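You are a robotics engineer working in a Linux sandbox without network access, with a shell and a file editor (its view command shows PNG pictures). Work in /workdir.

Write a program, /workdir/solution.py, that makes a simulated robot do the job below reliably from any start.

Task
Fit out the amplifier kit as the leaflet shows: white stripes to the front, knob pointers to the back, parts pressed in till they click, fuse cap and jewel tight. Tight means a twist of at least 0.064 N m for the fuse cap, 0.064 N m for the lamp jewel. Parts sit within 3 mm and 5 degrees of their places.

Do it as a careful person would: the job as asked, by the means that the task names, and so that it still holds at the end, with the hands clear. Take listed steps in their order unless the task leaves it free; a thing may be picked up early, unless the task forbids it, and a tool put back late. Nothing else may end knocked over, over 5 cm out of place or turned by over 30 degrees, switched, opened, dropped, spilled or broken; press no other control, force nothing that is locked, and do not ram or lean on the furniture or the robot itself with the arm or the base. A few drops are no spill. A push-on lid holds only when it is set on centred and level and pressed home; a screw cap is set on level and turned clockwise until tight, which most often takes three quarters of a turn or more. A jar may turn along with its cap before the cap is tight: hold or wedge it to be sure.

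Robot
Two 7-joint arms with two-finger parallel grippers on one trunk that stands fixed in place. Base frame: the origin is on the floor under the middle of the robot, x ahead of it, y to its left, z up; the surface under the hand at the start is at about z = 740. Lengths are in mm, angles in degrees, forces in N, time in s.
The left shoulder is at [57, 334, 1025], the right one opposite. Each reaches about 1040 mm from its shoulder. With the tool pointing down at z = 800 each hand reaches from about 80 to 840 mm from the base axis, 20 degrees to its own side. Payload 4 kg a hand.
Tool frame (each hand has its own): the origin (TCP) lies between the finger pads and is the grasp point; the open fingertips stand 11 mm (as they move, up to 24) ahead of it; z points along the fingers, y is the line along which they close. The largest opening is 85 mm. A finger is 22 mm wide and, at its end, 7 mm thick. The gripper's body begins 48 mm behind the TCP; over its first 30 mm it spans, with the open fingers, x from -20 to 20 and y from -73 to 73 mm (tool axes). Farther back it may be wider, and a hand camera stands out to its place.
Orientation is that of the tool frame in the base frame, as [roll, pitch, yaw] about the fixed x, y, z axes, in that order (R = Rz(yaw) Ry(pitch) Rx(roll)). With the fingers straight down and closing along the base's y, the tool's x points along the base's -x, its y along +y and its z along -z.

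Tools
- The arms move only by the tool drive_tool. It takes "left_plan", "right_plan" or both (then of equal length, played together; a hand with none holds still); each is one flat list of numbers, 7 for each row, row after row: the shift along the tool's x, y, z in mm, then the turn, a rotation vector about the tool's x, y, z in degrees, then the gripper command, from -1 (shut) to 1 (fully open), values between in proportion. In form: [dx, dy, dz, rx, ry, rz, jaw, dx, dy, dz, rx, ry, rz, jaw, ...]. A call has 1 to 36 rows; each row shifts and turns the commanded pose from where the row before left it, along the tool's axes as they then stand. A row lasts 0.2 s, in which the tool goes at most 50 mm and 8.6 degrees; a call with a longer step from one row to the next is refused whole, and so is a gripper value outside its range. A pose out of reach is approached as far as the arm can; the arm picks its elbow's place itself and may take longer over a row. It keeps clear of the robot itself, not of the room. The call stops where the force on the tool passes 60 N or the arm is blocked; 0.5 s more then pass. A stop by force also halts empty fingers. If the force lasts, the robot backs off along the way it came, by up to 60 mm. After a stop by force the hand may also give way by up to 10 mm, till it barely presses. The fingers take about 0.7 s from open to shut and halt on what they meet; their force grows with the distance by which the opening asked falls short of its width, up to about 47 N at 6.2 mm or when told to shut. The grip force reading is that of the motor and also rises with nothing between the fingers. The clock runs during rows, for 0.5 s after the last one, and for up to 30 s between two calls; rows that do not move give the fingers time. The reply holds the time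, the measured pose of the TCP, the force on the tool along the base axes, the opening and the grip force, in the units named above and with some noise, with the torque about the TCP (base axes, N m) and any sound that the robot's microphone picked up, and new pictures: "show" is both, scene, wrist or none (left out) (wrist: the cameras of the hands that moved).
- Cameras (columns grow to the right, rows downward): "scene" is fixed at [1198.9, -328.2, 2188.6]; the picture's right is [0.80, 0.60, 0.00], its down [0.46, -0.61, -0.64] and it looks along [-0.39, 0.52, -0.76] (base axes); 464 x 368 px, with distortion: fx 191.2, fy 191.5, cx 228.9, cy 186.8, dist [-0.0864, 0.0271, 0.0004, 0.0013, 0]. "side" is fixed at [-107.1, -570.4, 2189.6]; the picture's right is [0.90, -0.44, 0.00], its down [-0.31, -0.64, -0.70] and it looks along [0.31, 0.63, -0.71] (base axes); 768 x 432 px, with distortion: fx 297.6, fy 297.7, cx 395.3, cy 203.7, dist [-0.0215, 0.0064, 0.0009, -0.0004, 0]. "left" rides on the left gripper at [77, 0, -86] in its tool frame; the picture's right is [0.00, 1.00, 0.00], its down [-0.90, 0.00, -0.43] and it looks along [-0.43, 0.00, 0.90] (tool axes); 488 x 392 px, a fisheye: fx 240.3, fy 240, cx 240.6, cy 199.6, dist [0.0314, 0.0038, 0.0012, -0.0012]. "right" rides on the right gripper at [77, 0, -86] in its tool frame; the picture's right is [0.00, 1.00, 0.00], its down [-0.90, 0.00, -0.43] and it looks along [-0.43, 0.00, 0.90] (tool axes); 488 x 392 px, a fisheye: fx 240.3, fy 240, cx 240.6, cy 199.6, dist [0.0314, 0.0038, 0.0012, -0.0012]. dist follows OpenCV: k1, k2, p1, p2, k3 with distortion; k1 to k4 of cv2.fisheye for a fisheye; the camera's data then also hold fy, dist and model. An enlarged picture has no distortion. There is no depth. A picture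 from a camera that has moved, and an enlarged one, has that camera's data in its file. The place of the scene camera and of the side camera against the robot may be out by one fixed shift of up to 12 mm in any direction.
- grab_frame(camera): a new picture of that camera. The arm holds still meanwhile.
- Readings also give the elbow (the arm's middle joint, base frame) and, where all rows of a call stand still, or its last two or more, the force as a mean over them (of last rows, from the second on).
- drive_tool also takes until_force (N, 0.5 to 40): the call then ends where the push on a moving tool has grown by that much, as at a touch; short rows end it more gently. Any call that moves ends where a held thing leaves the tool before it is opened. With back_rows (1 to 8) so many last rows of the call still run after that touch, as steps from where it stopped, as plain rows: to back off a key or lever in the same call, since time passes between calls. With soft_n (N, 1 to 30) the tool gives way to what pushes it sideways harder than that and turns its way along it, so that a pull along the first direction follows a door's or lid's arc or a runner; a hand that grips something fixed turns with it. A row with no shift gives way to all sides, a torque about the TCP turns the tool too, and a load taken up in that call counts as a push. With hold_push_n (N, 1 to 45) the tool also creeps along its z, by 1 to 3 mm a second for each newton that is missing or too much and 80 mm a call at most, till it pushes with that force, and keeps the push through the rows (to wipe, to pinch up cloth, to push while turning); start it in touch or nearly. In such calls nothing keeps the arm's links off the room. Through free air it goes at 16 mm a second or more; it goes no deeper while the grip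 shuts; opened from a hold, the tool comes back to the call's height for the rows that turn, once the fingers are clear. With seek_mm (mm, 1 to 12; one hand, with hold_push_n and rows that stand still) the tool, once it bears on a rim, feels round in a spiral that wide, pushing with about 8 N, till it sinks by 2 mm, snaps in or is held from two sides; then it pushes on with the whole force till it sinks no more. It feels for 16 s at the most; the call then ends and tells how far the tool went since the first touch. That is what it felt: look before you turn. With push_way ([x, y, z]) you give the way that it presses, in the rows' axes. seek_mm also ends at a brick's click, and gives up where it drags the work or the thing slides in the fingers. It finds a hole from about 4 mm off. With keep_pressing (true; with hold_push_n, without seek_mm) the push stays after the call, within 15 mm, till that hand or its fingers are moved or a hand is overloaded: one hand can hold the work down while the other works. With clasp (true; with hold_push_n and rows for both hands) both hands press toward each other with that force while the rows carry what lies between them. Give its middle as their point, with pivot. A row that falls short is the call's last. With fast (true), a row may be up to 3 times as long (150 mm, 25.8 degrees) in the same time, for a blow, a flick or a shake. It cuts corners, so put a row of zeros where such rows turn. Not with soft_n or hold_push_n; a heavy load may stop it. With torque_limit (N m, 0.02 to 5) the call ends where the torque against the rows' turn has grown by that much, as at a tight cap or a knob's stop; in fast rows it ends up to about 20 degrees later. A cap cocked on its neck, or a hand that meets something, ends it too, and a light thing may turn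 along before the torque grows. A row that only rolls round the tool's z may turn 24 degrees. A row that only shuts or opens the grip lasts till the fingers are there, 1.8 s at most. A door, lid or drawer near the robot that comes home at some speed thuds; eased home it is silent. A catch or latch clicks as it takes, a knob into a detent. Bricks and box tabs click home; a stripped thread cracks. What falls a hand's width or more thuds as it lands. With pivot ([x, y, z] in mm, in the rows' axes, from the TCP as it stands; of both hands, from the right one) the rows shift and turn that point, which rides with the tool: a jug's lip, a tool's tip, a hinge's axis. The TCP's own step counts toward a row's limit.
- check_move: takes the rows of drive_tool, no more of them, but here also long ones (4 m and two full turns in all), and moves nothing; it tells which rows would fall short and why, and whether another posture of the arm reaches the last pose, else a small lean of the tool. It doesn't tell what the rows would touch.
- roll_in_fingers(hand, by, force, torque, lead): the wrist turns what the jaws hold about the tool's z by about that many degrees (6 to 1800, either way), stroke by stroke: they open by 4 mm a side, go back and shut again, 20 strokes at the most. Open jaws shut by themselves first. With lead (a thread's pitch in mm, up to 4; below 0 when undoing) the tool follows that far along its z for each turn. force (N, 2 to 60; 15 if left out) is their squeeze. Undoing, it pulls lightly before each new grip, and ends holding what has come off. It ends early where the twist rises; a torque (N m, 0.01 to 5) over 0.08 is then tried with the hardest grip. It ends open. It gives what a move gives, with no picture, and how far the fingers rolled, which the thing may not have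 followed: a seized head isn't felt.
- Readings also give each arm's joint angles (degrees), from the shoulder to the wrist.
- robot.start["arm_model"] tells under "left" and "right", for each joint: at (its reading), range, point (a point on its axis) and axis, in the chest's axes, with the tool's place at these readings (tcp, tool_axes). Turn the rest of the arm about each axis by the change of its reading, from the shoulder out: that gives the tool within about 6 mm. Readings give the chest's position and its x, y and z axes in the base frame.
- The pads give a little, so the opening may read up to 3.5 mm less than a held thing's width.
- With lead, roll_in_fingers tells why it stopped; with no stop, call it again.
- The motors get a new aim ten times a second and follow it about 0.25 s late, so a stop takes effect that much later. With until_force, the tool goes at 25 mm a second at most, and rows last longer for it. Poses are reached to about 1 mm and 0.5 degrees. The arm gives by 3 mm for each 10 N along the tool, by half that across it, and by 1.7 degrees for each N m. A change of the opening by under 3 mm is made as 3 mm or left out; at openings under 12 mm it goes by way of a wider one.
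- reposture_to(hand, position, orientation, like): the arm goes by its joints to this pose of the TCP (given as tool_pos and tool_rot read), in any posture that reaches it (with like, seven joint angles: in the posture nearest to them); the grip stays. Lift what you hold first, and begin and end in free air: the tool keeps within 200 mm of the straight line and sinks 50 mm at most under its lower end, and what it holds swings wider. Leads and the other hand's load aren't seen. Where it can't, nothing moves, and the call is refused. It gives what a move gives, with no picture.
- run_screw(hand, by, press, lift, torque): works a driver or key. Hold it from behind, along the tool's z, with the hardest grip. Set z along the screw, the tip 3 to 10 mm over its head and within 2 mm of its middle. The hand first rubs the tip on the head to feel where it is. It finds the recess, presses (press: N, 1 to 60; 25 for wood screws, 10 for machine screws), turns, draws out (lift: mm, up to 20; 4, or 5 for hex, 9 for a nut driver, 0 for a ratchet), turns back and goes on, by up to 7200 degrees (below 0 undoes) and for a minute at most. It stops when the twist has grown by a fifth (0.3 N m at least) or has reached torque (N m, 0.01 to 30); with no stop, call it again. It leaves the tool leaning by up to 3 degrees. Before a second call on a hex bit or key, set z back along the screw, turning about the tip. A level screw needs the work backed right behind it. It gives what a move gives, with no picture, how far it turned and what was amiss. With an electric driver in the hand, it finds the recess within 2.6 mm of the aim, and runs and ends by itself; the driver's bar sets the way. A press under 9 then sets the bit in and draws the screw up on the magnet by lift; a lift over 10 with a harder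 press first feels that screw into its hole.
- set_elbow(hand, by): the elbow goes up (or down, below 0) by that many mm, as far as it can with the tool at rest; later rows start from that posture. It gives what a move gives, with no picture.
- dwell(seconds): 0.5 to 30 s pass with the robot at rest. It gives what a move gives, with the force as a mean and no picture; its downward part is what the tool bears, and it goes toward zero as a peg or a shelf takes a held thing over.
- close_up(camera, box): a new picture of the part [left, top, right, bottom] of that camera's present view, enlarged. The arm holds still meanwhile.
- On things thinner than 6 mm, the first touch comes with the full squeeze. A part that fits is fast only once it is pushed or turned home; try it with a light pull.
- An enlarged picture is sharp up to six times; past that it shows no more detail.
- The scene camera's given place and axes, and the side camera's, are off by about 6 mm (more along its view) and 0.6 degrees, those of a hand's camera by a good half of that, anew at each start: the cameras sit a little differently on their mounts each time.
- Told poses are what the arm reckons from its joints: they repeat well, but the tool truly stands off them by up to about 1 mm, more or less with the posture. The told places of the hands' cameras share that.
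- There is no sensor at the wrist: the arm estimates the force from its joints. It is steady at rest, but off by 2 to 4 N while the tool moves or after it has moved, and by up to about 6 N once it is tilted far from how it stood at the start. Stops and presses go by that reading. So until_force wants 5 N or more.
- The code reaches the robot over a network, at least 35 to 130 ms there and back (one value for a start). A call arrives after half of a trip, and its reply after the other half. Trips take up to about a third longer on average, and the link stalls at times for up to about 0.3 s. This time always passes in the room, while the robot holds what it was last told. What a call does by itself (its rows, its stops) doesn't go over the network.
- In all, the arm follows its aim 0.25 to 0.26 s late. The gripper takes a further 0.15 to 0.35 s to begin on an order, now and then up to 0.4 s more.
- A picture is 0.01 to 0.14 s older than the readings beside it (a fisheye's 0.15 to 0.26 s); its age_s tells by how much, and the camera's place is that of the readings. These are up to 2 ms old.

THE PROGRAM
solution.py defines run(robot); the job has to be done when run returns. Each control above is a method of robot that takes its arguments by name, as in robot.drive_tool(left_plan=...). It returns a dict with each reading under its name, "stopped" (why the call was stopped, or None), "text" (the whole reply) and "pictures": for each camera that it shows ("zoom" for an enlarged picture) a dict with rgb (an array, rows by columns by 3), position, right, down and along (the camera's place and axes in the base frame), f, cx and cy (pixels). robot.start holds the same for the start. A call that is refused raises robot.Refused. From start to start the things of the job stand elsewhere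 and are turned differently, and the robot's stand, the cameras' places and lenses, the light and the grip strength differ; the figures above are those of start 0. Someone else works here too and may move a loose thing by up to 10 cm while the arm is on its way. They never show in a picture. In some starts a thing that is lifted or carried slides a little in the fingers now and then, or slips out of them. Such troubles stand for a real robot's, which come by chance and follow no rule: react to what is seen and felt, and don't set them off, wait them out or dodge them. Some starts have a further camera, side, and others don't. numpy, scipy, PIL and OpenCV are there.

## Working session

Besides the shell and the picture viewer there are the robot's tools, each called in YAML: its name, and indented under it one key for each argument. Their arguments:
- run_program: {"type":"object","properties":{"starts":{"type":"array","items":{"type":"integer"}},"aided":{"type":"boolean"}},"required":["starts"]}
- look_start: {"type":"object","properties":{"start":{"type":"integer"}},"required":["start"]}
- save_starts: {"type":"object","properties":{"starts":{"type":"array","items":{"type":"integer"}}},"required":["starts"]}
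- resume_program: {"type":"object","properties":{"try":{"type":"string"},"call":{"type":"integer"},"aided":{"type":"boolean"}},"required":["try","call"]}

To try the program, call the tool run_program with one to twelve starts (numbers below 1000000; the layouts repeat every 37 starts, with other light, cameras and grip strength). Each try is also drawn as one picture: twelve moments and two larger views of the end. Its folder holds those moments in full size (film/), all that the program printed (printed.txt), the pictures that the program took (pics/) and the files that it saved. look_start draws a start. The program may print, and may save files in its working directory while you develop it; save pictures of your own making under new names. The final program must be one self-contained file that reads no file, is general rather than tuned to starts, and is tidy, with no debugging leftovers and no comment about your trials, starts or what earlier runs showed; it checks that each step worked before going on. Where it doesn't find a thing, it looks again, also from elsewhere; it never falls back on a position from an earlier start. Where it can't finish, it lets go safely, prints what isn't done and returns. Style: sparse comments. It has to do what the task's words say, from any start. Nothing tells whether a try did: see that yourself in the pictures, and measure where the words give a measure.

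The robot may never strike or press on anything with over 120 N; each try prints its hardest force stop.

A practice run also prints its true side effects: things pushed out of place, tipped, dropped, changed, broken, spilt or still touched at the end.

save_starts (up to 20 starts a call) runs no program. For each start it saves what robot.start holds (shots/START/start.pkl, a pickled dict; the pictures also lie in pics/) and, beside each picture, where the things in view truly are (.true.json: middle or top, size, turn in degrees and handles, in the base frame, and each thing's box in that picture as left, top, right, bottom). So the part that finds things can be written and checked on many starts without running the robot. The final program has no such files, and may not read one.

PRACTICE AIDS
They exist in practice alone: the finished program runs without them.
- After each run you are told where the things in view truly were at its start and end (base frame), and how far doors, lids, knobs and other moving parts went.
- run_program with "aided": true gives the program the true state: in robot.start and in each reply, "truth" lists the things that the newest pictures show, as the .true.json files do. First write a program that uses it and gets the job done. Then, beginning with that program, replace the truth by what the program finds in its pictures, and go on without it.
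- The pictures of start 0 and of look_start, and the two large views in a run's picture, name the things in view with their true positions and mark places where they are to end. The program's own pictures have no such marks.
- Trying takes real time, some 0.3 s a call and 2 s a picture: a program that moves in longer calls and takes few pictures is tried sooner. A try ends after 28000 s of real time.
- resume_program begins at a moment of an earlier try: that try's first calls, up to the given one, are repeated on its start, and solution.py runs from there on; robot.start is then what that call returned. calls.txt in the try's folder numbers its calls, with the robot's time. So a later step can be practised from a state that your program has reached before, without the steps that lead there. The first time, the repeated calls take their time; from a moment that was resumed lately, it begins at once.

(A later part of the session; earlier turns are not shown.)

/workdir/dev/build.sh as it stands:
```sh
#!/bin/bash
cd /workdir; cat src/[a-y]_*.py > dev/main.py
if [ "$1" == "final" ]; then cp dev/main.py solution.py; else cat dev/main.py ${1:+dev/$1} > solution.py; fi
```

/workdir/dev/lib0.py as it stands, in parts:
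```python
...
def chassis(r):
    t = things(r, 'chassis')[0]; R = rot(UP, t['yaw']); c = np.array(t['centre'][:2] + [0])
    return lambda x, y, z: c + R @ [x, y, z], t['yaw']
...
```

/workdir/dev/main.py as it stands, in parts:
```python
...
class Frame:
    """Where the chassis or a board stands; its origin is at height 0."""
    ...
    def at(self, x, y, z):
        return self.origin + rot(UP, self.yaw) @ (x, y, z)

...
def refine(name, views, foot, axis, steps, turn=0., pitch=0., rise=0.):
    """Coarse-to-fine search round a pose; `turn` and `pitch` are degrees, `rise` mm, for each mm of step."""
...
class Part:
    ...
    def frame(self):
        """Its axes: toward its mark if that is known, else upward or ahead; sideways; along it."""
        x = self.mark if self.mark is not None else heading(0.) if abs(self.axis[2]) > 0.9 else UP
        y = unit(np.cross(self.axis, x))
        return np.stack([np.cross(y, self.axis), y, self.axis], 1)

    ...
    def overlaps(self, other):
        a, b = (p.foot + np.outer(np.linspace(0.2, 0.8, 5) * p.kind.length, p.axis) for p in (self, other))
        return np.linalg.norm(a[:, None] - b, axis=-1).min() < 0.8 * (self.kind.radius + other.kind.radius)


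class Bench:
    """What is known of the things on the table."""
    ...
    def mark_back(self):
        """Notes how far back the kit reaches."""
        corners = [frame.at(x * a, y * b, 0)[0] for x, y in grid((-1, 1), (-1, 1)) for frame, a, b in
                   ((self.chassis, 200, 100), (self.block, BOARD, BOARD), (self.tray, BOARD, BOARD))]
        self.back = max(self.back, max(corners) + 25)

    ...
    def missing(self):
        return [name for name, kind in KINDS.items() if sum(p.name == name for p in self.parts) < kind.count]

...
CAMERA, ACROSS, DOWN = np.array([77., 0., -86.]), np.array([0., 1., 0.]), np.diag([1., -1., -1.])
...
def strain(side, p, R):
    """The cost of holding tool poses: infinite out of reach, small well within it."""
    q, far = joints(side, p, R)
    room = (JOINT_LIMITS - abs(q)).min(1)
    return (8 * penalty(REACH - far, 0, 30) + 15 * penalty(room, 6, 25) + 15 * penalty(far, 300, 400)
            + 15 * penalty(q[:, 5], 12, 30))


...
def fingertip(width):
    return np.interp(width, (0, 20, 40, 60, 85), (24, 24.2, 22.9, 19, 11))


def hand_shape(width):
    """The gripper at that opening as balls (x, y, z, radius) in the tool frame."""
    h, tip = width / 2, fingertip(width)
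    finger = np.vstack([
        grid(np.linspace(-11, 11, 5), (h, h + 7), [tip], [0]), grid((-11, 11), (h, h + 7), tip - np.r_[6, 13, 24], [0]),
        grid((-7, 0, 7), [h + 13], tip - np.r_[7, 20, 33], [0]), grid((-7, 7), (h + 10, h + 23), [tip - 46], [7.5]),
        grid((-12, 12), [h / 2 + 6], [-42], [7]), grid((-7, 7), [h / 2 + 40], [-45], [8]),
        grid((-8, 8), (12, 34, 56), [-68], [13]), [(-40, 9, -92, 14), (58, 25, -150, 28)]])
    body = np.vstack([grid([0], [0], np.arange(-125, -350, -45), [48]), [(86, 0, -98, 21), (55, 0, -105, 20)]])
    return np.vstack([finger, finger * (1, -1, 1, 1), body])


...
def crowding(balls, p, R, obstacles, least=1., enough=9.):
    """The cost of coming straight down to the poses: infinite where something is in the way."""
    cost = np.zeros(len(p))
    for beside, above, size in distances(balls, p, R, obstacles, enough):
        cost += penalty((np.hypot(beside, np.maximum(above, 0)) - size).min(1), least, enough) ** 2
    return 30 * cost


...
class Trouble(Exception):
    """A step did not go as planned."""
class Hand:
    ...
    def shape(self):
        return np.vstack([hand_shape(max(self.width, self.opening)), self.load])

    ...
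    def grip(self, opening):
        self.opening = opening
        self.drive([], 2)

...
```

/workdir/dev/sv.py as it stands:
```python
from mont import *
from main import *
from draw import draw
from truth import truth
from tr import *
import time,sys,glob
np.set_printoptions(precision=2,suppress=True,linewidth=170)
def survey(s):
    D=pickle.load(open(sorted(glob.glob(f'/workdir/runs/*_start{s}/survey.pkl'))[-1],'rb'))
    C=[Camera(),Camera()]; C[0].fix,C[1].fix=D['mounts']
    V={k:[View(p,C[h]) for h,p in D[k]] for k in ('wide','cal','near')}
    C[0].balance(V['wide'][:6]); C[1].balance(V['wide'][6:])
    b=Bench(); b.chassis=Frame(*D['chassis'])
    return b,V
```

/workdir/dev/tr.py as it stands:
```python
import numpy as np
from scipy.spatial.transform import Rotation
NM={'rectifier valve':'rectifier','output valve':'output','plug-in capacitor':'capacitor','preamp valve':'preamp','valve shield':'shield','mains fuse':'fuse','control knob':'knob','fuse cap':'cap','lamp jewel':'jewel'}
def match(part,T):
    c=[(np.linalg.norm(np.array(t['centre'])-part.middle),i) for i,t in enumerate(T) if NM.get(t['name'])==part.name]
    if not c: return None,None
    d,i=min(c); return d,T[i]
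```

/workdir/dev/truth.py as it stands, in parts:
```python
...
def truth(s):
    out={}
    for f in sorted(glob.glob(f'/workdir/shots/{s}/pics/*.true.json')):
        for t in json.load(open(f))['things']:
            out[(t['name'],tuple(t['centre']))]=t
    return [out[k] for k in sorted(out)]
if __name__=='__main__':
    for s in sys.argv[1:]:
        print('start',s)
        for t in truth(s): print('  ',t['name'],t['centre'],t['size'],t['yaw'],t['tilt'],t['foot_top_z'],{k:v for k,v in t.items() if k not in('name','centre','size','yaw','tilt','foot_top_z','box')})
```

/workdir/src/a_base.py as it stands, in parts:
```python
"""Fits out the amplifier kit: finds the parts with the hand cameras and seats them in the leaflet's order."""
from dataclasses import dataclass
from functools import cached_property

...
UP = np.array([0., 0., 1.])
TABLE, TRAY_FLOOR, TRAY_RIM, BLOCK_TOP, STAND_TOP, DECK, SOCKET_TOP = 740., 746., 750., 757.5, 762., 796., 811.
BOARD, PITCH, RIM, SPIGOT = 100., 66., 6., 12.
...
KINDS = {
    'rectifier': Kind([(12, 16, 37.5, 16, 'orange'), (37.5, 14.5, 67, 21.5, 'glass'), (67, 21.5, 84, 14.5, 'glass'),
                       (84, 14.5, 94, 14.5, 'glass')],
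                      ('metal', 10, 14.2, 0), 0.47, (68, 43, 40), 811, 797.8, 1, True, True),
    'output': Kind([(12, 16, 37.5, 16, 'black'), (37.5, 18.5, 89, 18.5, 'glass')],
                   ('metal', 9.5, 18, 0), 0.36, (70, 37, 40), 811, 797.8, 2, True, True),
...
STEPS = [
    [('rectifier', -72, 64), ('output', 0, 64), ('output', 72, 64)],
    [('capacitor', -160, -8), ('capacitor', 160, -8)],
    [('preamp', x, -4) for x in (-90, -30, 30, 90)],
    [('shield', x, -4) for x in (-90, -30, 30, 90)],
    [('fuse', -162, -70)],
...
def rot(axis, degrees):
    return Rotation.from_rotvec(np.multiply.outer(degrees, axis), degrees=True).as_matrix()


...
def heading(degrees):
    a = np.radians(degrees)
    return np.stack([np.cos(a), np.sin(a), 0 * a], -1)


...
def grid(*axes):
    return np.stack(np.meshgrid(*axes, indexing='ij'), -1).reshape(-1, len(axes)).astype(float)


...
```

```bash
cd /workdir && python - <<'E'
s=open('src/d_arm.py').read()
s=s.replace('''def hand_shape(width):
    """The gripper at that opening as balls (x, y, z, radius) in the tool frame."""
    h, tip = width / 2, fingertip(width)''','''def hand_shape(width, play=0.):
    """The gripper, opened by `play` beyond that width, as balls (x, y, z, radius) in the tool frame."""
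    h, tip = (width + play) / 2, fingertip(width)''')
open('src/d_arm.py','w').write(s)
E
cat > src/e_plan.py <<'E'


# ---------------------------------------------------------------- choosing grips

SPINS = np.arange(0., 360, 5)
SPIN_SUMS = np.add.outer(np.arange(len(SPINS)), np.arange(len(SPINS))) % len(SPINS)
PLAY, REGRIP = 8., 14.


def holds_for(kind, upright):
    """Rows of (tilt against the part's axis, reach of the fingertips past it, cost)."""
    height, _, lowest = kind.grip
    rows = set()
    for tilt in range(-40, 41, 4) if upright else [s * t for s in (-1, 1) for t in range(30, 106, 5)]:
        c, s, _ = heading(abs(tilt))
        room = (height - lowest - 11 * s) / max(c, 0.01)
        for depth in {min(d, room) for d in ((20, 9) if upright else (12, 8, 5, 3))}:
            if depth >= 2.5:
                rows.add((tilt, depth, 0.3 * abs(tilt) * upright + 20 / depth))
    return np.array(sorted(rows))


def tool_poses(part, holds, spins):
    """The tool's poses on the part, by hold and spin about the part's axis."""
    height, width, _ = part.kind.grip
    R = part.frame @ rot(UP, spins) @ DOWN @ rot(ACROSS, -holds[:, 0])[:, None]
    return part.foot + height * part.axis + (holds[:, 1, None, None] - fingertip(width)) * R[..., 2], R


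def grip_costs(part, holds, obstacles):
    """The cost of having a hand on the part, by hand, hold and spin."""
    p, R = tool_poses(part, holds, SPINS)
    costs, chosen = np.full((2, *p.shape[:2]), np.inf), R[..., 2, 2] < -0.3
    p, R = p[chosen], R[chosen]
    reach = np.array([strain(side, p, R) + 0.3 * strain(side, p + 90 * UP, R) for side in (1, -1)])
    able = np.isfinite(reach).any(0)
    if able.any():
        reach[:, able] += crowding(hand_shape(part.kind.grip[1], PLAY), p[able], R[able], obstacles)
    costs[:, chosen] = reach
    return costs


@dataclass
class Leg:
    """One carry: which hand holds the part how, and the pose that it is brought to."""
    cost: float
    hand: int
    hold: np.ndarray
    spin: float
    goal: Part


class Carries:
    """The cheapest carry between two poses, for each turn of the part about its axis."""

    def __init__(self, start, end, holds):
        self.total = (start + holds[:, 2:])[:, :, None] + end[:, :, SPIN_SUMS]
        self.costs, self.holds = self.total.min((0, 1, 3)), holds

    def leg(self, costs, goal):
        turn = int(costs.argmin())
        hand, hold, spin = np.unravel_index(self.total[:, :, turn].argmin(), self.total[:, :, turn].shape)
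        mark = rot(goal.axis, SPINS[turn]) @ goal.frame[:, 0]
        return Leg(costs[turn], int(hand), self.holds[hold], SPINS[spin], replace(goal, mark=mark))


def free_spots(bench, part, near, count):
    """Clear places on the mat in front of the kit, the nearest first."""
    spots = grid(np.arange(320, 661, 56), np.arange(-540, 541, 60), [TABLE + 3])
    spots = spots[np.isfinite(crowding(np.array([[0, 0, 65, 64.]]), spots, np.eye(3),
                                       [row[:6] + (900,) for row in bench.obstacles(part) if row[6] > TABLE]))]
    picked = []
    for spot in sorted(spots - 3 * UP, key=lambda spot: np.linalg.norm(spot - near)):
        if len(picked) < count and all(np.linalg.norm(spot - other) > 110 for other in picked):
            picked.append(spot)
    return picked


def stops_for(bench, part, target):
    """Places where the part can stand on its way."""
    if part.kind.plug:
        stops = [Part(part.name, hole, UP) for hole in bench.holes]
        return [stop for stop in stops if not any(stop.overlaps(other) for other in bench.parts if other is not part)]
    if part.name == 'fuse':
        return [Part('fuse', bench.stand.at(0, 0, TRAY_FLOOR), UP)]
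    return [Part(part.name, spot, UP) for spot in free_spots(bench, part, (part.foot + target.foot) / 2, 5)]


def plan_leg(bench, part, target):
    """The next carry on the part's cheapest way home: straight there, or by way of a stop for a new grip."""
    kind, obstacles = part.kind, bench.obstacles(part)
    holds, usual = holds_for(kind, part.upright), holds_for(kind, True)
    start, end = grip_costs(part, holds, obstacles), grip_costs(target, usual, obstacles)
    legs = [Leg(np.inf, 0, holds[0], 0, target)]
    if part.upright or part.name == 'fuse':
        direct = Carries(start, end if part.upright else grip_costs(target, holds, obstacles), holds)
        legs.append(direct.leg(direct.costs + np.where(kind.keyed * SPINS > 0, np.inf, 0), target))
    if legs[-1].cost < REGRIP + 8:
        return legs[-1]

    stops = []
    for stop in stops_for(bench, part, target):
        there = grip_costs(stop, usual, obstacles)
        onward = Carries(there, end, usual).costs
        onward = np.roll(onward[::-1], 1) if kind.keyed and part.upright else onward.min()
        there = there if part.upright else grip_costs(stop, holds, obstacles)
        first = Carries(start, there, holds)
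        legs.append(first.leg(first.costs + REGRIP + np.minimum(onward, 150), stop))
        stops.append(there + REGRIP + np.min(onward))

    if not part.upright and stops and min(leg.cost for leg in legs) > 4 * REGRIP:
        for spot, yaw in product(free_spots(bench, part, np.r_[450, 0.7 * part.foot[1], TABLE], 2), range(0, 360, 60)):
            laid = Part(part.name, spot + UP * kind.radius - heading(yaw) * kind.length / 2, heading(yaw))
            there = grip_costs(laid, holds, obstacles)
            onward = (there.min(2) + np.min(stops, (0, 3)) + holds[:, 2]).min()
            first = Carries(start, there, holds)
            legs.append(first.leg(first.costs + REGRIP + onward, laid))
    return min(legs, key=lambda leg: leg.cost)


def plan_strokes(bench, part):
    """The hand, hold and range of spins that screw the part in most easily."""
    holds = holds_for(part.kind, True)
    costs = grip_costs(part, holds, bench.obstacles(part)) + holds[:, 2:]
    best = (np.inf,)
    for steps in (4, 6, 9, 12, 18, 24):
        worst = costs[:, :, SPIN_SUMS[:steps + 1]].max(2) + 200 / steps
        hand, hold, spin = np.unravel_index(worst.argmin(), worst.shape)
        best = min(best, (worst[hand, hold, spin], int(hand), hold, SPINS[spin] + SPINS[steps], SPINS[steps]))
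    if not np.isfinite(best[0]):
        raise Trouble(f'no hand can turn the {part.name}')
    return best[1], holds[best[2]], best[3], best[4]
E
sed -i 's/^from dataclasses import dataclass$/from dataclasses import dataclass, replace/; s/^from functools import cached_property$/from functools import cached_property\nfrom itertools import product/' src/a_base.py
dev/build.sh; cd dev; cat > lay.py <<'E'
from main import *
from truth import truth
from tr import NM
import pickle,os
def layout(s):
    T=truth(s); b=Bench(); c=[t for t in T if 'chassis' in t['name']][0]; b.chassis=Frame(np.array(c['centre'][:2]+[0.]),c['yaw'])
    for t in T:
        if t['name'] not in NM: continue
        n=NM[t['name']]; k=KINDS[n]; c=np.array(t['centre'])
        if t['tilt']>30:
            ax=heading(t['yaw']+LY); b.parts.append(Part(n,np.r_[c[:2],(746 if c[2]>760 else 740)+k.radius]-ax*k.length/2,ax))
        else: b.parts.append(Part(n,np.r_[c[:2],t['foot_top_z'][0]+0.4*k.plug],UP,heading(t['yaw']-90.)))
    P=np.array([p.foot[:2] for p in b.parts if p.kind.plug and p.upright and p.foot[2]>744]); best=(1e9,)
    H=PITCH*grid((-1,0,1),(-1,0,1))
    for yaw in np.arange(-15,15,0.5):
        G=H@rot(UP,yaw)[:2,:2].T
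        for g in G:
            o=P[0]-g; d=np.linalg.norm(P[:,None]-(o+G),axis=-1).min(1).sum(); best=min(best,(d,yaw,*o))
    b.block=Frame(np.r_[best[2:],0],best[1])
    L=np.array([(-66,66),(2,70),(12,28),(2,-16),(-33,20),(66,66),(66,0),(66,-66),(0,-66)],float); P=np.array([p.foot[:2] for p in b.parts if not p.kind.plug and p.upright]); best=(1e9,)
    for yaw in np.arange(-15,15,0.5):
        G=L@rot(UP,yaw)[:2,:2].T
        for g in G:
            for q in P:
                o=q-g; d=np.minimum(np.linalg.norm(P[:,None]-(o+G),axis=-1).min(1),10).sum(); best=min(best,(d,yaw,*o))
    b.tray=Frame(np.r_[best[2:],0],best[1]); b.stand=Frame(b.tray.at(-66,66,0),b.tray.yaw)
    for n,xy,a in (('fuse',L[0],0),('knob',L[1],-65),('knob',L[2],-130),('knob',L[3],-20),('knob',L[4],-100),('cap',(-66,-22),0),('jewel',(-64,-68),0)):
        p=Part(n,b.tray.at(*xy,746),UP,heading(a-90.))
        if n in b.missing() and not any(map(p.overlaps,b.parts)): b.parts.append(p)
    b.mark_back(); b.back=max([b.back]+[max(p.foot[0],(p.foot+p.axis*p.kind.length)[0])+p.kind.radius+5 for p in b.parts])
    return b
LY=0
def simulate(s):
    b=layout(s); out=[]
    for step in STEPS:
        for n,x,y in step:
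            tg=Part(n,b.chassis.at(x,y,KINDS[n].seat),UP,heading(b.chassis.yaw-90.),home=True); txt=n[:2]+':'
            for i in range(5):
                c=[p for p in b.parts if p.name==n and not p.home]
                if not c: txt+='none'; break
                c=[p for p in c if p.upright] or c
                leg,p=min(((plan_leg(b,p,tg),p) for p in c),key=lambda x:x[0].cost)
                if not np.isfinite(leg.cost): txt+='FAIL'; b.parts.remove(p); break
                txt+=f"{'LR'[leg.hand]}{leg.hold[0]:.0f}{'' if leg.goal.home else '>' if leg.goal.upright else '_'}"+(f"({leg.cost:.0f})" if leg.cost>(25 if leg.goal.home else 60) else '')
                b.parts[b.parts.index(p)]=leg.goal
                if leg.goal.home:
                    if n in('cap','jewel'):
                        try: h,hold,sp,rg=plan_strokes(b,leg.goal); txt+=f"~{'LR'[h]}{hold[0]:.0f}/{rg:.0f}"
                        except Trouble: txt+='~FAIL'
                    break
            out.append(txt)
    return ' '.join(out)
if __name__=='__main__':
    import sys,time
    for s in map(int,sys.argv[1:]): t=time.time(); print(s,simulate(s),f'{time.time()-t:.0f}s',flush=True)
E
python - <<'E'
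from sv import *
for s in (3,4,7):
    b,V=survey(s)
    for t in truth(s):
        if t['tilt']>30:
            n=NM[t['name']]; k=KINDS[n]; c=np.r_[t['centre'][:2],t['centre'][2]]
            print(s,n,t['tilt'],[round(float(refine(n,V['wide']+V['near'],c-heading(t['yaw']+d)*k.length/2,heading(t['yaw']+d),(1.5,0.6),turn=3,pitch=1.5)[0]),2) for d in (0.,90.,180.,270.)])
E
```

```text
3 preamp 92 [0.2, 0.77, 0.11, 0.24]
4 output 90 [0.25, 0.65, 0.23, 1.0]
4 preamp 92 [0.23, 0.28, 0.14, 0.91]
4 shield 90 [0.67, 0.06, 0.67, 0.1]
7 preamp 92 [0.12, 0.26, 0.23, 0.91]
7 preamp 92 [0.15, 0.21, 0.11, 0.59]
7 shield 90 [0.94, 0.09, 0.65, 0.08]
```

```bash
cd /workdir; ls; ls src dev
```

```text
dev
pics
runs
shots
solution.py
src
start0
dev:
a.png
b.png
ba.pkl
ba.py
ba2.py
build.sh
cam.py
draw.py
fake.py
h_survey.py
head.py
lay.py
lib0.py
main.py
mont.py
reach.py
summ.py
sv.py
t1.py
t2.py
t3.py
t4.py
tr.py
truth.py

src:
a_base.py
b_vision.py
c_find.py
d_arm.py
e_plan.py
f_eyes.py
```

```bash
cd /workdir; cat src/a_base.py src/b_vision.py
```

```text
"""Fits out the amplifier kit: finds the parts with the hand cameras and seats them in the leaflet's order."""
from dataclasses import dataclass, replace
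from functools import cached_property
from itertools import product

import cv2
import numpy as np
from scipy.optimize import least_squares
from scipy.spatial.transform import Rotation

UP = np.array([0., 0., 1.])
TABLE, TRAY_FLOOR, TRAY_RIM, BLOCK_TOP, STAND_TOP, DECK, SOCKET_TOP = 740., 746., 750., 757.5, 762., 796., 811.
BOARD, PITCH, RIM, SPIGOT = 100., 66., 6., 12.


@dataclass
class Kind:
    """A part as a solid of revolution, with heights counted from its lower end."""
    walls: list         # (from height, radius, to height, radius, colour)
    face: tuple         # colour of the top, its dome's height and radius, radius of a ring on it
    clear: float        # how well its outline agrees with a clear picture of it
    grip: tuple         # height at which it is held, its width there, lowest height for a fingertip
    rim: float          # height at which its lower end meets its place
    seat: float         # height of its lower end when home
    count: int = 1
    plug: bool = False
    keyed: bool = False

    @property
    def length(self):
        return self.walls[-1][2] + self.face[1]

    @property
    def radius(self):
        return max(max(w[1], w[3]) for w in self.walls)


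KINDS = {
    'rectifier': Kind([(12, 16, 37.5, 16, 'orange'), (37.5, 14.5, 67, 21.5, 'glass'), (67, 21.5, 84, 14.5, 'glass'),
                       (84, 14.5, 94, 14.5, 'glass')],
                      ('metal', 10, 14.2, 0), 0.47, (68, 43, 40), 811, 797.8, 1, True, True),
    'output': Kind([(12, 16, 37.5, 16, 'black'), (37.5, 18.5, 89, 18.5, 'glass')],
                   ('metal', 9.5, 18, 0), 0.36, (70, 37, 40), 811, 797.8, 2, True, True),
    'capacitor': Kind([(12, 16.5, 24, 16.5, 'black'), (24, 16.5, 74, 16.5, 'green')],
                      ('metal', 0, 0, 13), 0.45, (55, 33, 26), 811, 797.8, 2, True, True),
    'preamp': Kind([(12, 14.5, 31.5, 14.5, 'red'), (31.5, 13.5, 63, 13.5, 'glass')],
                   ('metal', 9, 13, 0), 0.45, (50, 27, 33), 811, 797.8, 4, True, True),
    'shield': Kind([(0, 18.5, 80, 18.5, None)], ('metal', 0, 0, 8), 0.5, (64, 37, 30), 811, 796, 4),
    'fuse': Kind([(0, 3.15, 6, 3.15, None), (6, 3, 26, 3, 'glass'), (26, 3.15, 32, 2.9, None)],
                 ('metal', 0, 0, 0), 0.35, (27, 6.3, 17.5), 812, 796),
    'cap': Kind([(0, 11.5, 35.5, 11.5, 'black')], ('black', 0, 0, 0), 0.45, (27, 23, 12), 812, 799),
    'jewel': Kind([(0, 12, 14, 12, None)], ('red', 6, 9.5, 0), 0.6, (10, 24, 1.5), 803, 799),
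    'knob': Kind([(0, 13, 3, 13, 'cream'), (3, 9.7, 18, 9.7, 'cream')],
                 ('cream', 0, 0, 0), 0.55, (13, 19.3, 3.8), 810, 798, 4, keyed=True),
}

# Places in the chassis frame (x along it, y to its back), grouped as the leaflet's steps.
STEPS = [
    [('rectifier', -72, 64), ('output', 0, 64), ('output', 72, 64)],
    [('capacitor', -160, -8), ('capacitor', 160, -8)],
    [('preamp', x, -4) for x in (-90, -30, 30, 90)],
    [('shield', x, -4) for x in (-90, -30, 30, 90)],
    [('fuse', -162, -70)],
    [('cap', -162, -70), ('jewel', 162, -70)],
    [('knob', x, -66) for x in (-90, -30, 30, 90)],
]
SOCKETS = np.array([place[1:] for step in STEPS[:3] for place in step], float)


def rot(axis, degrees):
    return Rotation.from_rotvec(np.multiply.outer(degrees, axis), degrees=True).as_matrix()


def unit(v):
    return v / (np.linalg.norm(v, axis=-1, keepdims=True) + 1e-9)


def heading(degrees):
    a = np.radians(degrees)
    return np.stack([np.cos(a), np.sin(a), 0 * a], -1)


def bearing(v):
    return np.degrees(np.arctan2(v[..., 1], v[..., 0]))


def wrap(degrees):
    return (degrees + 180) % 360 - 180


def grid(*axes):
    return np.stack(np.meshgrid(*axes, indexing='ij'), -1).reshape(-1, len(axes)).astype(float)


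def ramp(x, zero, one):
    return np.clip((x - zero) / (one - zero), 0, 1)


# ---------------------------------------------------------------- pictures

class T: floor=25; cl=7; lam=0.7; full=0.035; we=0.6; wc=0.25; wg=0.15
BINS = 8
COLOURS = ['red', 'orange', 'green', 'black', 'cream', 'metal', 'wood', 'blue', 'mat', 'ground']
MAT_HUE = np.array([0., -0.23])


class Camera:
    """What is learnt about a hand camera: how it sits on its mount (mm, degrees) and its colour cast."""

    def __init__(self):
        self.fix, self.cast = np.zeros(6), np.zeros(2)

    def balance(self, views):
        """Takes the commonest greenish hue in the pictures for the mat's."""
        hues = np.concatenate([view.hues()[0][::6, ::6].reshape(-1, 2) for view in views])
        hue = MAT_HUE
        for _ in range(10):
            hue = np.average(hues, 0, np.exp(-((hues - hue) ** 2).sum(1) / 0.005) + 1e-12)
        self.cast = self.cast + hue - MAT_HUE


class View:
    """An undistorted picture with its camera."""

    def __init__(self, picture, camera):
        self.picture, self.camera, self.rgb, self.f = picture, camera, picture['rgb'], picture['f']
        self.centre = np.array([picture['cx'], picture['cy']]) - 0.5
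        self.cache = {}
        self.correct()

    def correct(self):
        u, _, v = np.linalg.svd(np.stack([self.picture[k] for k in ('right', 'down', 'along')], 1))
        self.eye = self.picture['position'] + u @ v @ self.camera.fix[:3]
        self.axes = u @ v @ Rotation.from_rotvec(self.camera.fix[3:], degrees=True).as_matrix()

    def project(self, points):
        c = (points - self.eye) @ self.axes
        return self.centre + self.f * c[..., :2] / np.maximum(c[..., 2:], 1)

    def sees(self, points, border=0):
        uv = self.project(points)
        return ((uv >= border) & (uv <= np.array(self.rgb.shape[1::-1]) - 1 - border)).all(-1)

    def sample(self, points, image=None):
        uv = self.project(points).astype(np.float32)
        return cv2.remap(self.rgb if image is None else image, uv[..., 0], uv[..., 1], cv2.INTER_LINEAR)

    def plan(self, middle, half, step, yaw=0., image=None):
        """The picture as seen on the level plane through `middle`; columns run along x, rows along y."""
        g = np.arange(-half, half + step / 2, step)
        return self.sample(middle + g[None, :, None] * heading(yaw) + g[:, None, None] * heading(yaw + 90), image)

    def logs(self, floor):
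        return np.log(cv2.GaussianBlur(self.rgb.astype(np.float32), (0, 0), 1.1) + floor)

    def hues(self):
        logs = self.logs(6)
        return logs[..., ::2] - logs[..., 1:2] - self.camera.cast.astype(np.float32), logs

    @cached_property
    def colours(self):
        hues, logs = self.hues()
        u, v = hues.transpose(2, 0, 1)
        light = logs[..., 1] - np.clip(np.percentile(logs[::4, ::4, 1], 65), np.log(60), np.log(110))

        def near(u0, v0, du, dv):
            return ramp(np.hypot((u - u0) / du, (v - v0) / dv), 1.6, 0.8)
        maps = dict(red=ramp(u, 0.5, 0.75) * ramp(v, -0.85, -0.65),
                    orange=ramp(u, 0.3, 0.42) * ramp(v, -0.65, -0.85),
                    green=ramp(u, -0.1, -0.25) * ramp(v, -0.27, -0.4),
                    black=ramp(light, -0.2, -0.55) * ramp(np.hypot(u - 0.12, v + 0.25), 0.48, 0.33),
                    cream=near(0.15, -0.36, 0.1, 0.12) * ramp(light, -0.5, 0.1),
                    metal=near(0.12, -0.17, 0.09, 0.13) * ramp(light, -1.1, -0.7),
                    wood=near(0.33, -0.58, 0.15, 0.2),
                    blue=ramp(v - u, -0.1, 0.1),
                    mat=near(*MAT_HUE, 0.07, 0.09))
        maps['ground'] = np.maximum(maps['mat'], maps['wood'])
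        return (1 + 254 * np.array([maps[c] for c in COLOURS])).astype(np.uint8)

    @cached_property
    def edges(self):
        strength, angle = thin_edges(self.logs(T.floor))
        return [(255 * strength * ramp(np.cos(2 * angle - 2 * np.pi * b / BINS), 0.45, 0.87)).astype(np.uint8)
                for b in range(BINS)]

    def evidence(self, spread):
        """Maps of edges by direction, widened to about `spread` pixels, then of colours; 0 only on the border."""
        spread = max(1, round(spread))
        if spread not in self.cache:
            disc = cv2.getStructuringElement(cv2.MORPH_ELLIPSE, (2 * spread + 1,) * 2)
            maps = [cv2.GaussianBlur(cv2.dilate(edge, disc), (0, 0), 0.3 + 0.45 * spread) for edge in self.edges]
            clutter = [cv2.blur(maps[b - BINS // 2], (2 * spread + T.cl,) * 2) for b in range(BINS)]
            maps = [cv2.max(cv2.addWeighted(a, 1, b, -T.lam, 0), 1) for a, b in zip(maps, clutter)]
            maps = np.concatenate([maps, self.colours])
            maps[:, [0, -1]] = maps[:, :, [0, -1]] = 0
            self.cache[spread] = maps
        return self.cache[spread]

    def edge_maps(self, point, along):
        d = self.project(point + along) - self.project(point)
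        return np.round(np.arctan2(d[..., 0], -d[..., 1]) * BINS / np.pi).astype(int) % BINS


def thin_edges(logs):
    gx, gy = cv2.Sobel(logs, -1, 1, 0, scale=1 / 8), cv2.Sobel(logs, -1, 0, 1, scale=1 / 8)
    xx, yy, xy = (gx * gx).sum(-1), (gy * gy).sum(-1), (gx * gy).sum(-1)
    angle = 0.5 * np.arctan2(2 * xy, xx - yy)
    size = np.sqrt(0.5 * (xx + yy + np.hypot(xx - yy, 2 * xy)))
    y, x = np.indices(size.shape, np.float32)
    crest = np.ones(size.shape, bool)
    for s in (-1, 1):
        crest &= size >= cv2.remap(size, x + s * np.cos(angle), y + s * np.sin(angle), cv2.INTER_LINEAR)
    noise = max(np.percentile(size, 25), 0.002)
    return crest * ramp(size, 2.5 * noise, 2.5 * noise + T.full) ** 0.7, angle


# ---------------------------------------------------------------- outlines of the parts

def marks_of(kind):
    """Rows of (height, radius, angle, slope, role, weight, map); the roles are named in `outline`."""
    rows, rings = [], {}
    for z0, r0, z1, r1, colour in kind.walls:
        trust = 0.6 if colour == 'glass' else 1
        n = int(np.clip((z1 - z0) / 5, 1, 8))
        for t, s in grid((np.arange(n) + 0.5) / n, (-1, 1)):
            rows.append((z0 + t * (z1 - z0), r0 + t * (r1 - r0), s, (r1 - r0) / (z1 - z0), 0, trust * (z1 - z0) / n, 0))
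        if colour != 'glass':
            rings.update({(z0, round(r0)): r0, (z1, round(r1)): r1})
        if colour in COLOURS:
            rows += [(z0 + t * (z1 - z0), r0, a, 0, 3, (z1 - z0) * r0 / 3, BINS + COLOURS.index(colour))
                     for t in (0.25, 0.75) for a in (-0.7, 0.3, 0.7)]
    colour, height, radius, ring = kind.face
    top, wide = kind.walls[-1][2:4]
    if height:
        if colour != 'metal':
            rings[top, round(radius)] = radius
        rows += [(top, radius, a, 0, 2, radius * np.pi / 10, 0) for a in np.arange(20) * np.pi / 10]
    if ring:
        rings[top, round(ring)] = ring
    for (z, _), r in rings.items():
        rows += [(z, r, a, 0, 1, r * np.pi / 8, 0) for a in np.arange(16) * np.pi / 8]
    r = 0.5 * (ring + wide) if 0 < ring < wide / 2 else 0.5 * (radius or wide)
    rows += [(top + 0.85 * height, r, a, np.inf, 3, wide ** 2 / (16 if colour == 'metal' else 4),
              BINS + COLOURS.index(colour)) for a in (0.4, 2, 3.5, 5.1)]
    rows += [(t * kind.length, kind.radius + 4, s, 0, 4, 1, BINS + COLOURS.index('ground'))
             for t, s in grid((0.15, 0.5, 0.85), (-1, 1))]
    return np.array(rows).T


MARKS = {name: marks_of(kind) for name, kind in KINDS.items()}


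def outline(name, view, foot, axis):
    """For each pose, the part's marks in space with their evidence maps and weights."""
    kind = KINDS[name]
    z, r, angle, slope, role, length, layer = MARKS[name]
    flank, _, dome, paint, ground = (role == k for k in range(5))
    on_top = np.isinf(slope)
    slope = np.where(on_top, 0, slope)
    high = ((view.eye - foot) * axis).sum(-1, keepdims=True)
    out = view.eye - foot - high * axis
    far = np.linalg.norm(out, axis=-1, keepdims=True) + 1e-6
    frame = np.stack([out / far, np.cross(axis, out / far), axis], 1)

    graze = (r + slope * (high - z)) / far
    phi = np.where(flank | ground, angle * np.arccos(np.clip(graze, -1, 1)), angle)
    shown = ~flank | (abs(graze) < 1)
    c, s, one = np.cos(phi), np.sin(phi), np.ones_like(phi)
    point = np.stack([r * c, r * s, z * one], -1)
    along = np.where(flank[:, None], np.stack([slope * c, slope * s, one], -1), np.stack([-s, c, 0 * one], -1))
    solids = [(w[0], w[2], min(w[1], w[3]) * (0.75 if w[4] == 'glass' else 1)) for w in kind.walls]
    if kind.face[1]:
        _, height, radius, _ = kind.face
        top = kind.walls[-1][2]
        lean = np.arctan2(far, (high - top) * radius / height)
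        c, s = c[:, dome], s[:, dome]
        point[:, dome] = np.stack([radius * c * np.cos(lean), radius * s, top - height * c * np.sin(lean)], -1)
        along[:, dome] = unit(np.stack([-radius * s * np.cos(lean), radius * c, height * s * np.sin(lean)], -1))
        shown[:, dome] = c < 1.3 * np.cos(lean) ** 4
        solids.append((top, top + 0.55 * height, 0.8 * radius))

    ray = np.stack([far, 0 * far, high], -1) - point
    nearest = -(point[..., :2] * ray[..., :2]).sum(-1) / ((ray[..., :2] ** 2).sum(-1) + 1e-9)
    rise = np.where(abs(ray[..., 2]) < 1e-3, 1e-3, ray[..., 2])
    for z0, z1, radius in solids:
        a, b = (z0 + 0.3 - point[..., 2]) / rise, (z1 - 0.3 - point[..., 2]) / rise
        a, b = np.maximum(np.minimum(a, b), 0), np.maximum(a, b)
        t = np.clip(nearest, a, b)
        shown &= (b <= a) | (np.hypot(*(point[..., i] + t * ray[..., i] for i in (0, 1))) > radius - 0.3)

    ray = unit(ray)
    facing = np.where(on_top, ray[..., 2], (ray[..., :2] * unit(point[..., :2])).sum(-1))
    weight = shown * length * np.where(paint, np.maximum(facing, 0), np.linalg.norm(np.cross(along, ray), axis=-1))
    for chosen in (role < 3, paint, ground):
        weight[:, chosen] /= weight[:, chosen].sum(1, keepdims=True) + 1e-6
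    point = foot[:, None] + point @ frame
    layer = np.where(role < 3, view.edge_maps(point, along @ frame), layer.astype(int))
    return point, layer, weight[..., None] * np.stack([role < 3, paint, ground], -1)


def border(half, height, layer, weight, centre=(0, 0), count=8):
    """Marks along a level rectangle, as rows of (x, y, height, direction, map, weight); map -1 is an edge."""
    layer = BINS + COLOURS.index(layer) if layer else -1
    half, rows = np.broadcast_to(half, 2), []
    for t, s in grid((np.arange(count) + 0.5) * 2 / count - 1, (-1, 1)):
        rows += [(t * half[0], s * half[1], 0), (s * half[0], t * half[1], 90)]
    return [(centre[0] + x, centre[1] + y, height, a, layer, weight / len(rows)) for x, y, a in rows]


PATTERNS = {name: np.array(rows).T for name, rows in dict(
    chassis=border((200, 100), DECK, None, 1, count=6) + border((190, 92), DECK, 'blue', 0.7, count=4)
    + border((110, 34), DECK, 'blue', 0.3, count=2)
    + [mark for x in (-160, 160) for mark in border((25, 12), 858, 'black', 0.25, (x, 70), 1)]
    + [mark for x, y in SOCKETS for mark in border(12, SOCKET_TOP, 'cream', 1 / 9, (x, y), 1)[:2]],
    block=border(BOARD, BLOCK_TOP, None, 1) + border(BOARD - 6, BLOCK_TOP, 'wood', 1, count=5)
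    + border(BOARD + 12, TABLE, 'mat', 1, count=5),
    tray=border(BOARD, TRAY_RIM, None, 0.5) + border(BOARD - RIM, TRAY_RIM, None, 0.5)
    + border(BOARD - 6, TRAY_RIM, 'wood', 1, count=5) + border(BOARD + 12, TABLE, 'mat', 1, count=5),
    stand=border(12, STAND_TOP, None, 1, count=5) + border(8, STAND_TOP, 'wood', 1, count=1)
    + border(18, TRAY_FLOOR, 'ground', 1, count=1),
).items()}


def pattern(name, view, origin, axis):
    """As `outline`, for the chassis and the boards; `axis` is their x."""
    x, y, z, angle, layer, weight = PATTERNS[name]
    frame = np.stack([axis, np.cross(UP, axis), np.broadcast_to(UP, axis.shape)], 1)
    point = origin[:, None] + np.stack([x, y, z], -1) @ frame
    main = np.isin(layer - BINS, [COLOURS.index('wood'), COLOURS.index('blue')])
    groups = np.stack([layer < 0, main, (layer >= 0) & ~main], -1)
    layer = np.where(layer < 0, view.edge_maps(point, heading(angle) @ frame), layer.astype(int))
    return point, layer, np.broadcast_to(weight[:, None] * groups, (*layer.shape, 3))


def agreement(name, views, foot, axis, shifts, spread, raw=False):
    """How well edges, colours and surroundings bear out the thing at each pose and shift, about 1 for a clear part."""
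    total, seen = np.zeros((2, len(foot), len(shifts), 3), np.float32)
    for view in views:
        if name in KINDS:
            near = view.sees(foot + axis * KINDS[name].length / 2, -20)
        else:
            near = view.sees(foot + UP * TABLE, -150)
        if not near.any():
            continue
        point, layer, weight = (outline if name in KINDS else pattern)(name, view, foot[near], axis[near])
        a, b = ((point - view.eye) @ view.axes).astype(np.float32), (shifts @ view.axes).astype(np.float32)
        maps = view.evidence(spread * view.f / max(a[..., 2].mean(), 60))
        _, rows, columns = maps.shape
        x, y, depth = (a[:, None, :, i] + b[None, :, None, i] for i in range(3))
        scale = np.float32(view.f) / np.maximum(depth, 1)
        x = np.clip(x * scale + np.float32(view.centre[0] + 0.5), 0, columns - 1).astype(np.int32)
        y = np.clip(y * scale + np.float32(view.centre[1] + 0.5), 0, rows - 1).astype(np.int32)
        found = maps.ravel()[(layer * rows * columns).astype(np.int32)[:, None] + y * columns + x]
        weight = weight.astype(np.float32)
        total[near] += found @ weight / 255
        seen[near] += (found > 0) @ weight
    edges, colours, surroundings = np.moveaxis(total / np.maximum(seen, 1), -1, 0)
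    if raw: return edges, colours, surroundings
    return edges * (0.35 + 0.65 * colours) * (0.6 + 0.4 * surroundings) / (KINDS[name].clear if name in KINDS else 0.42)
```

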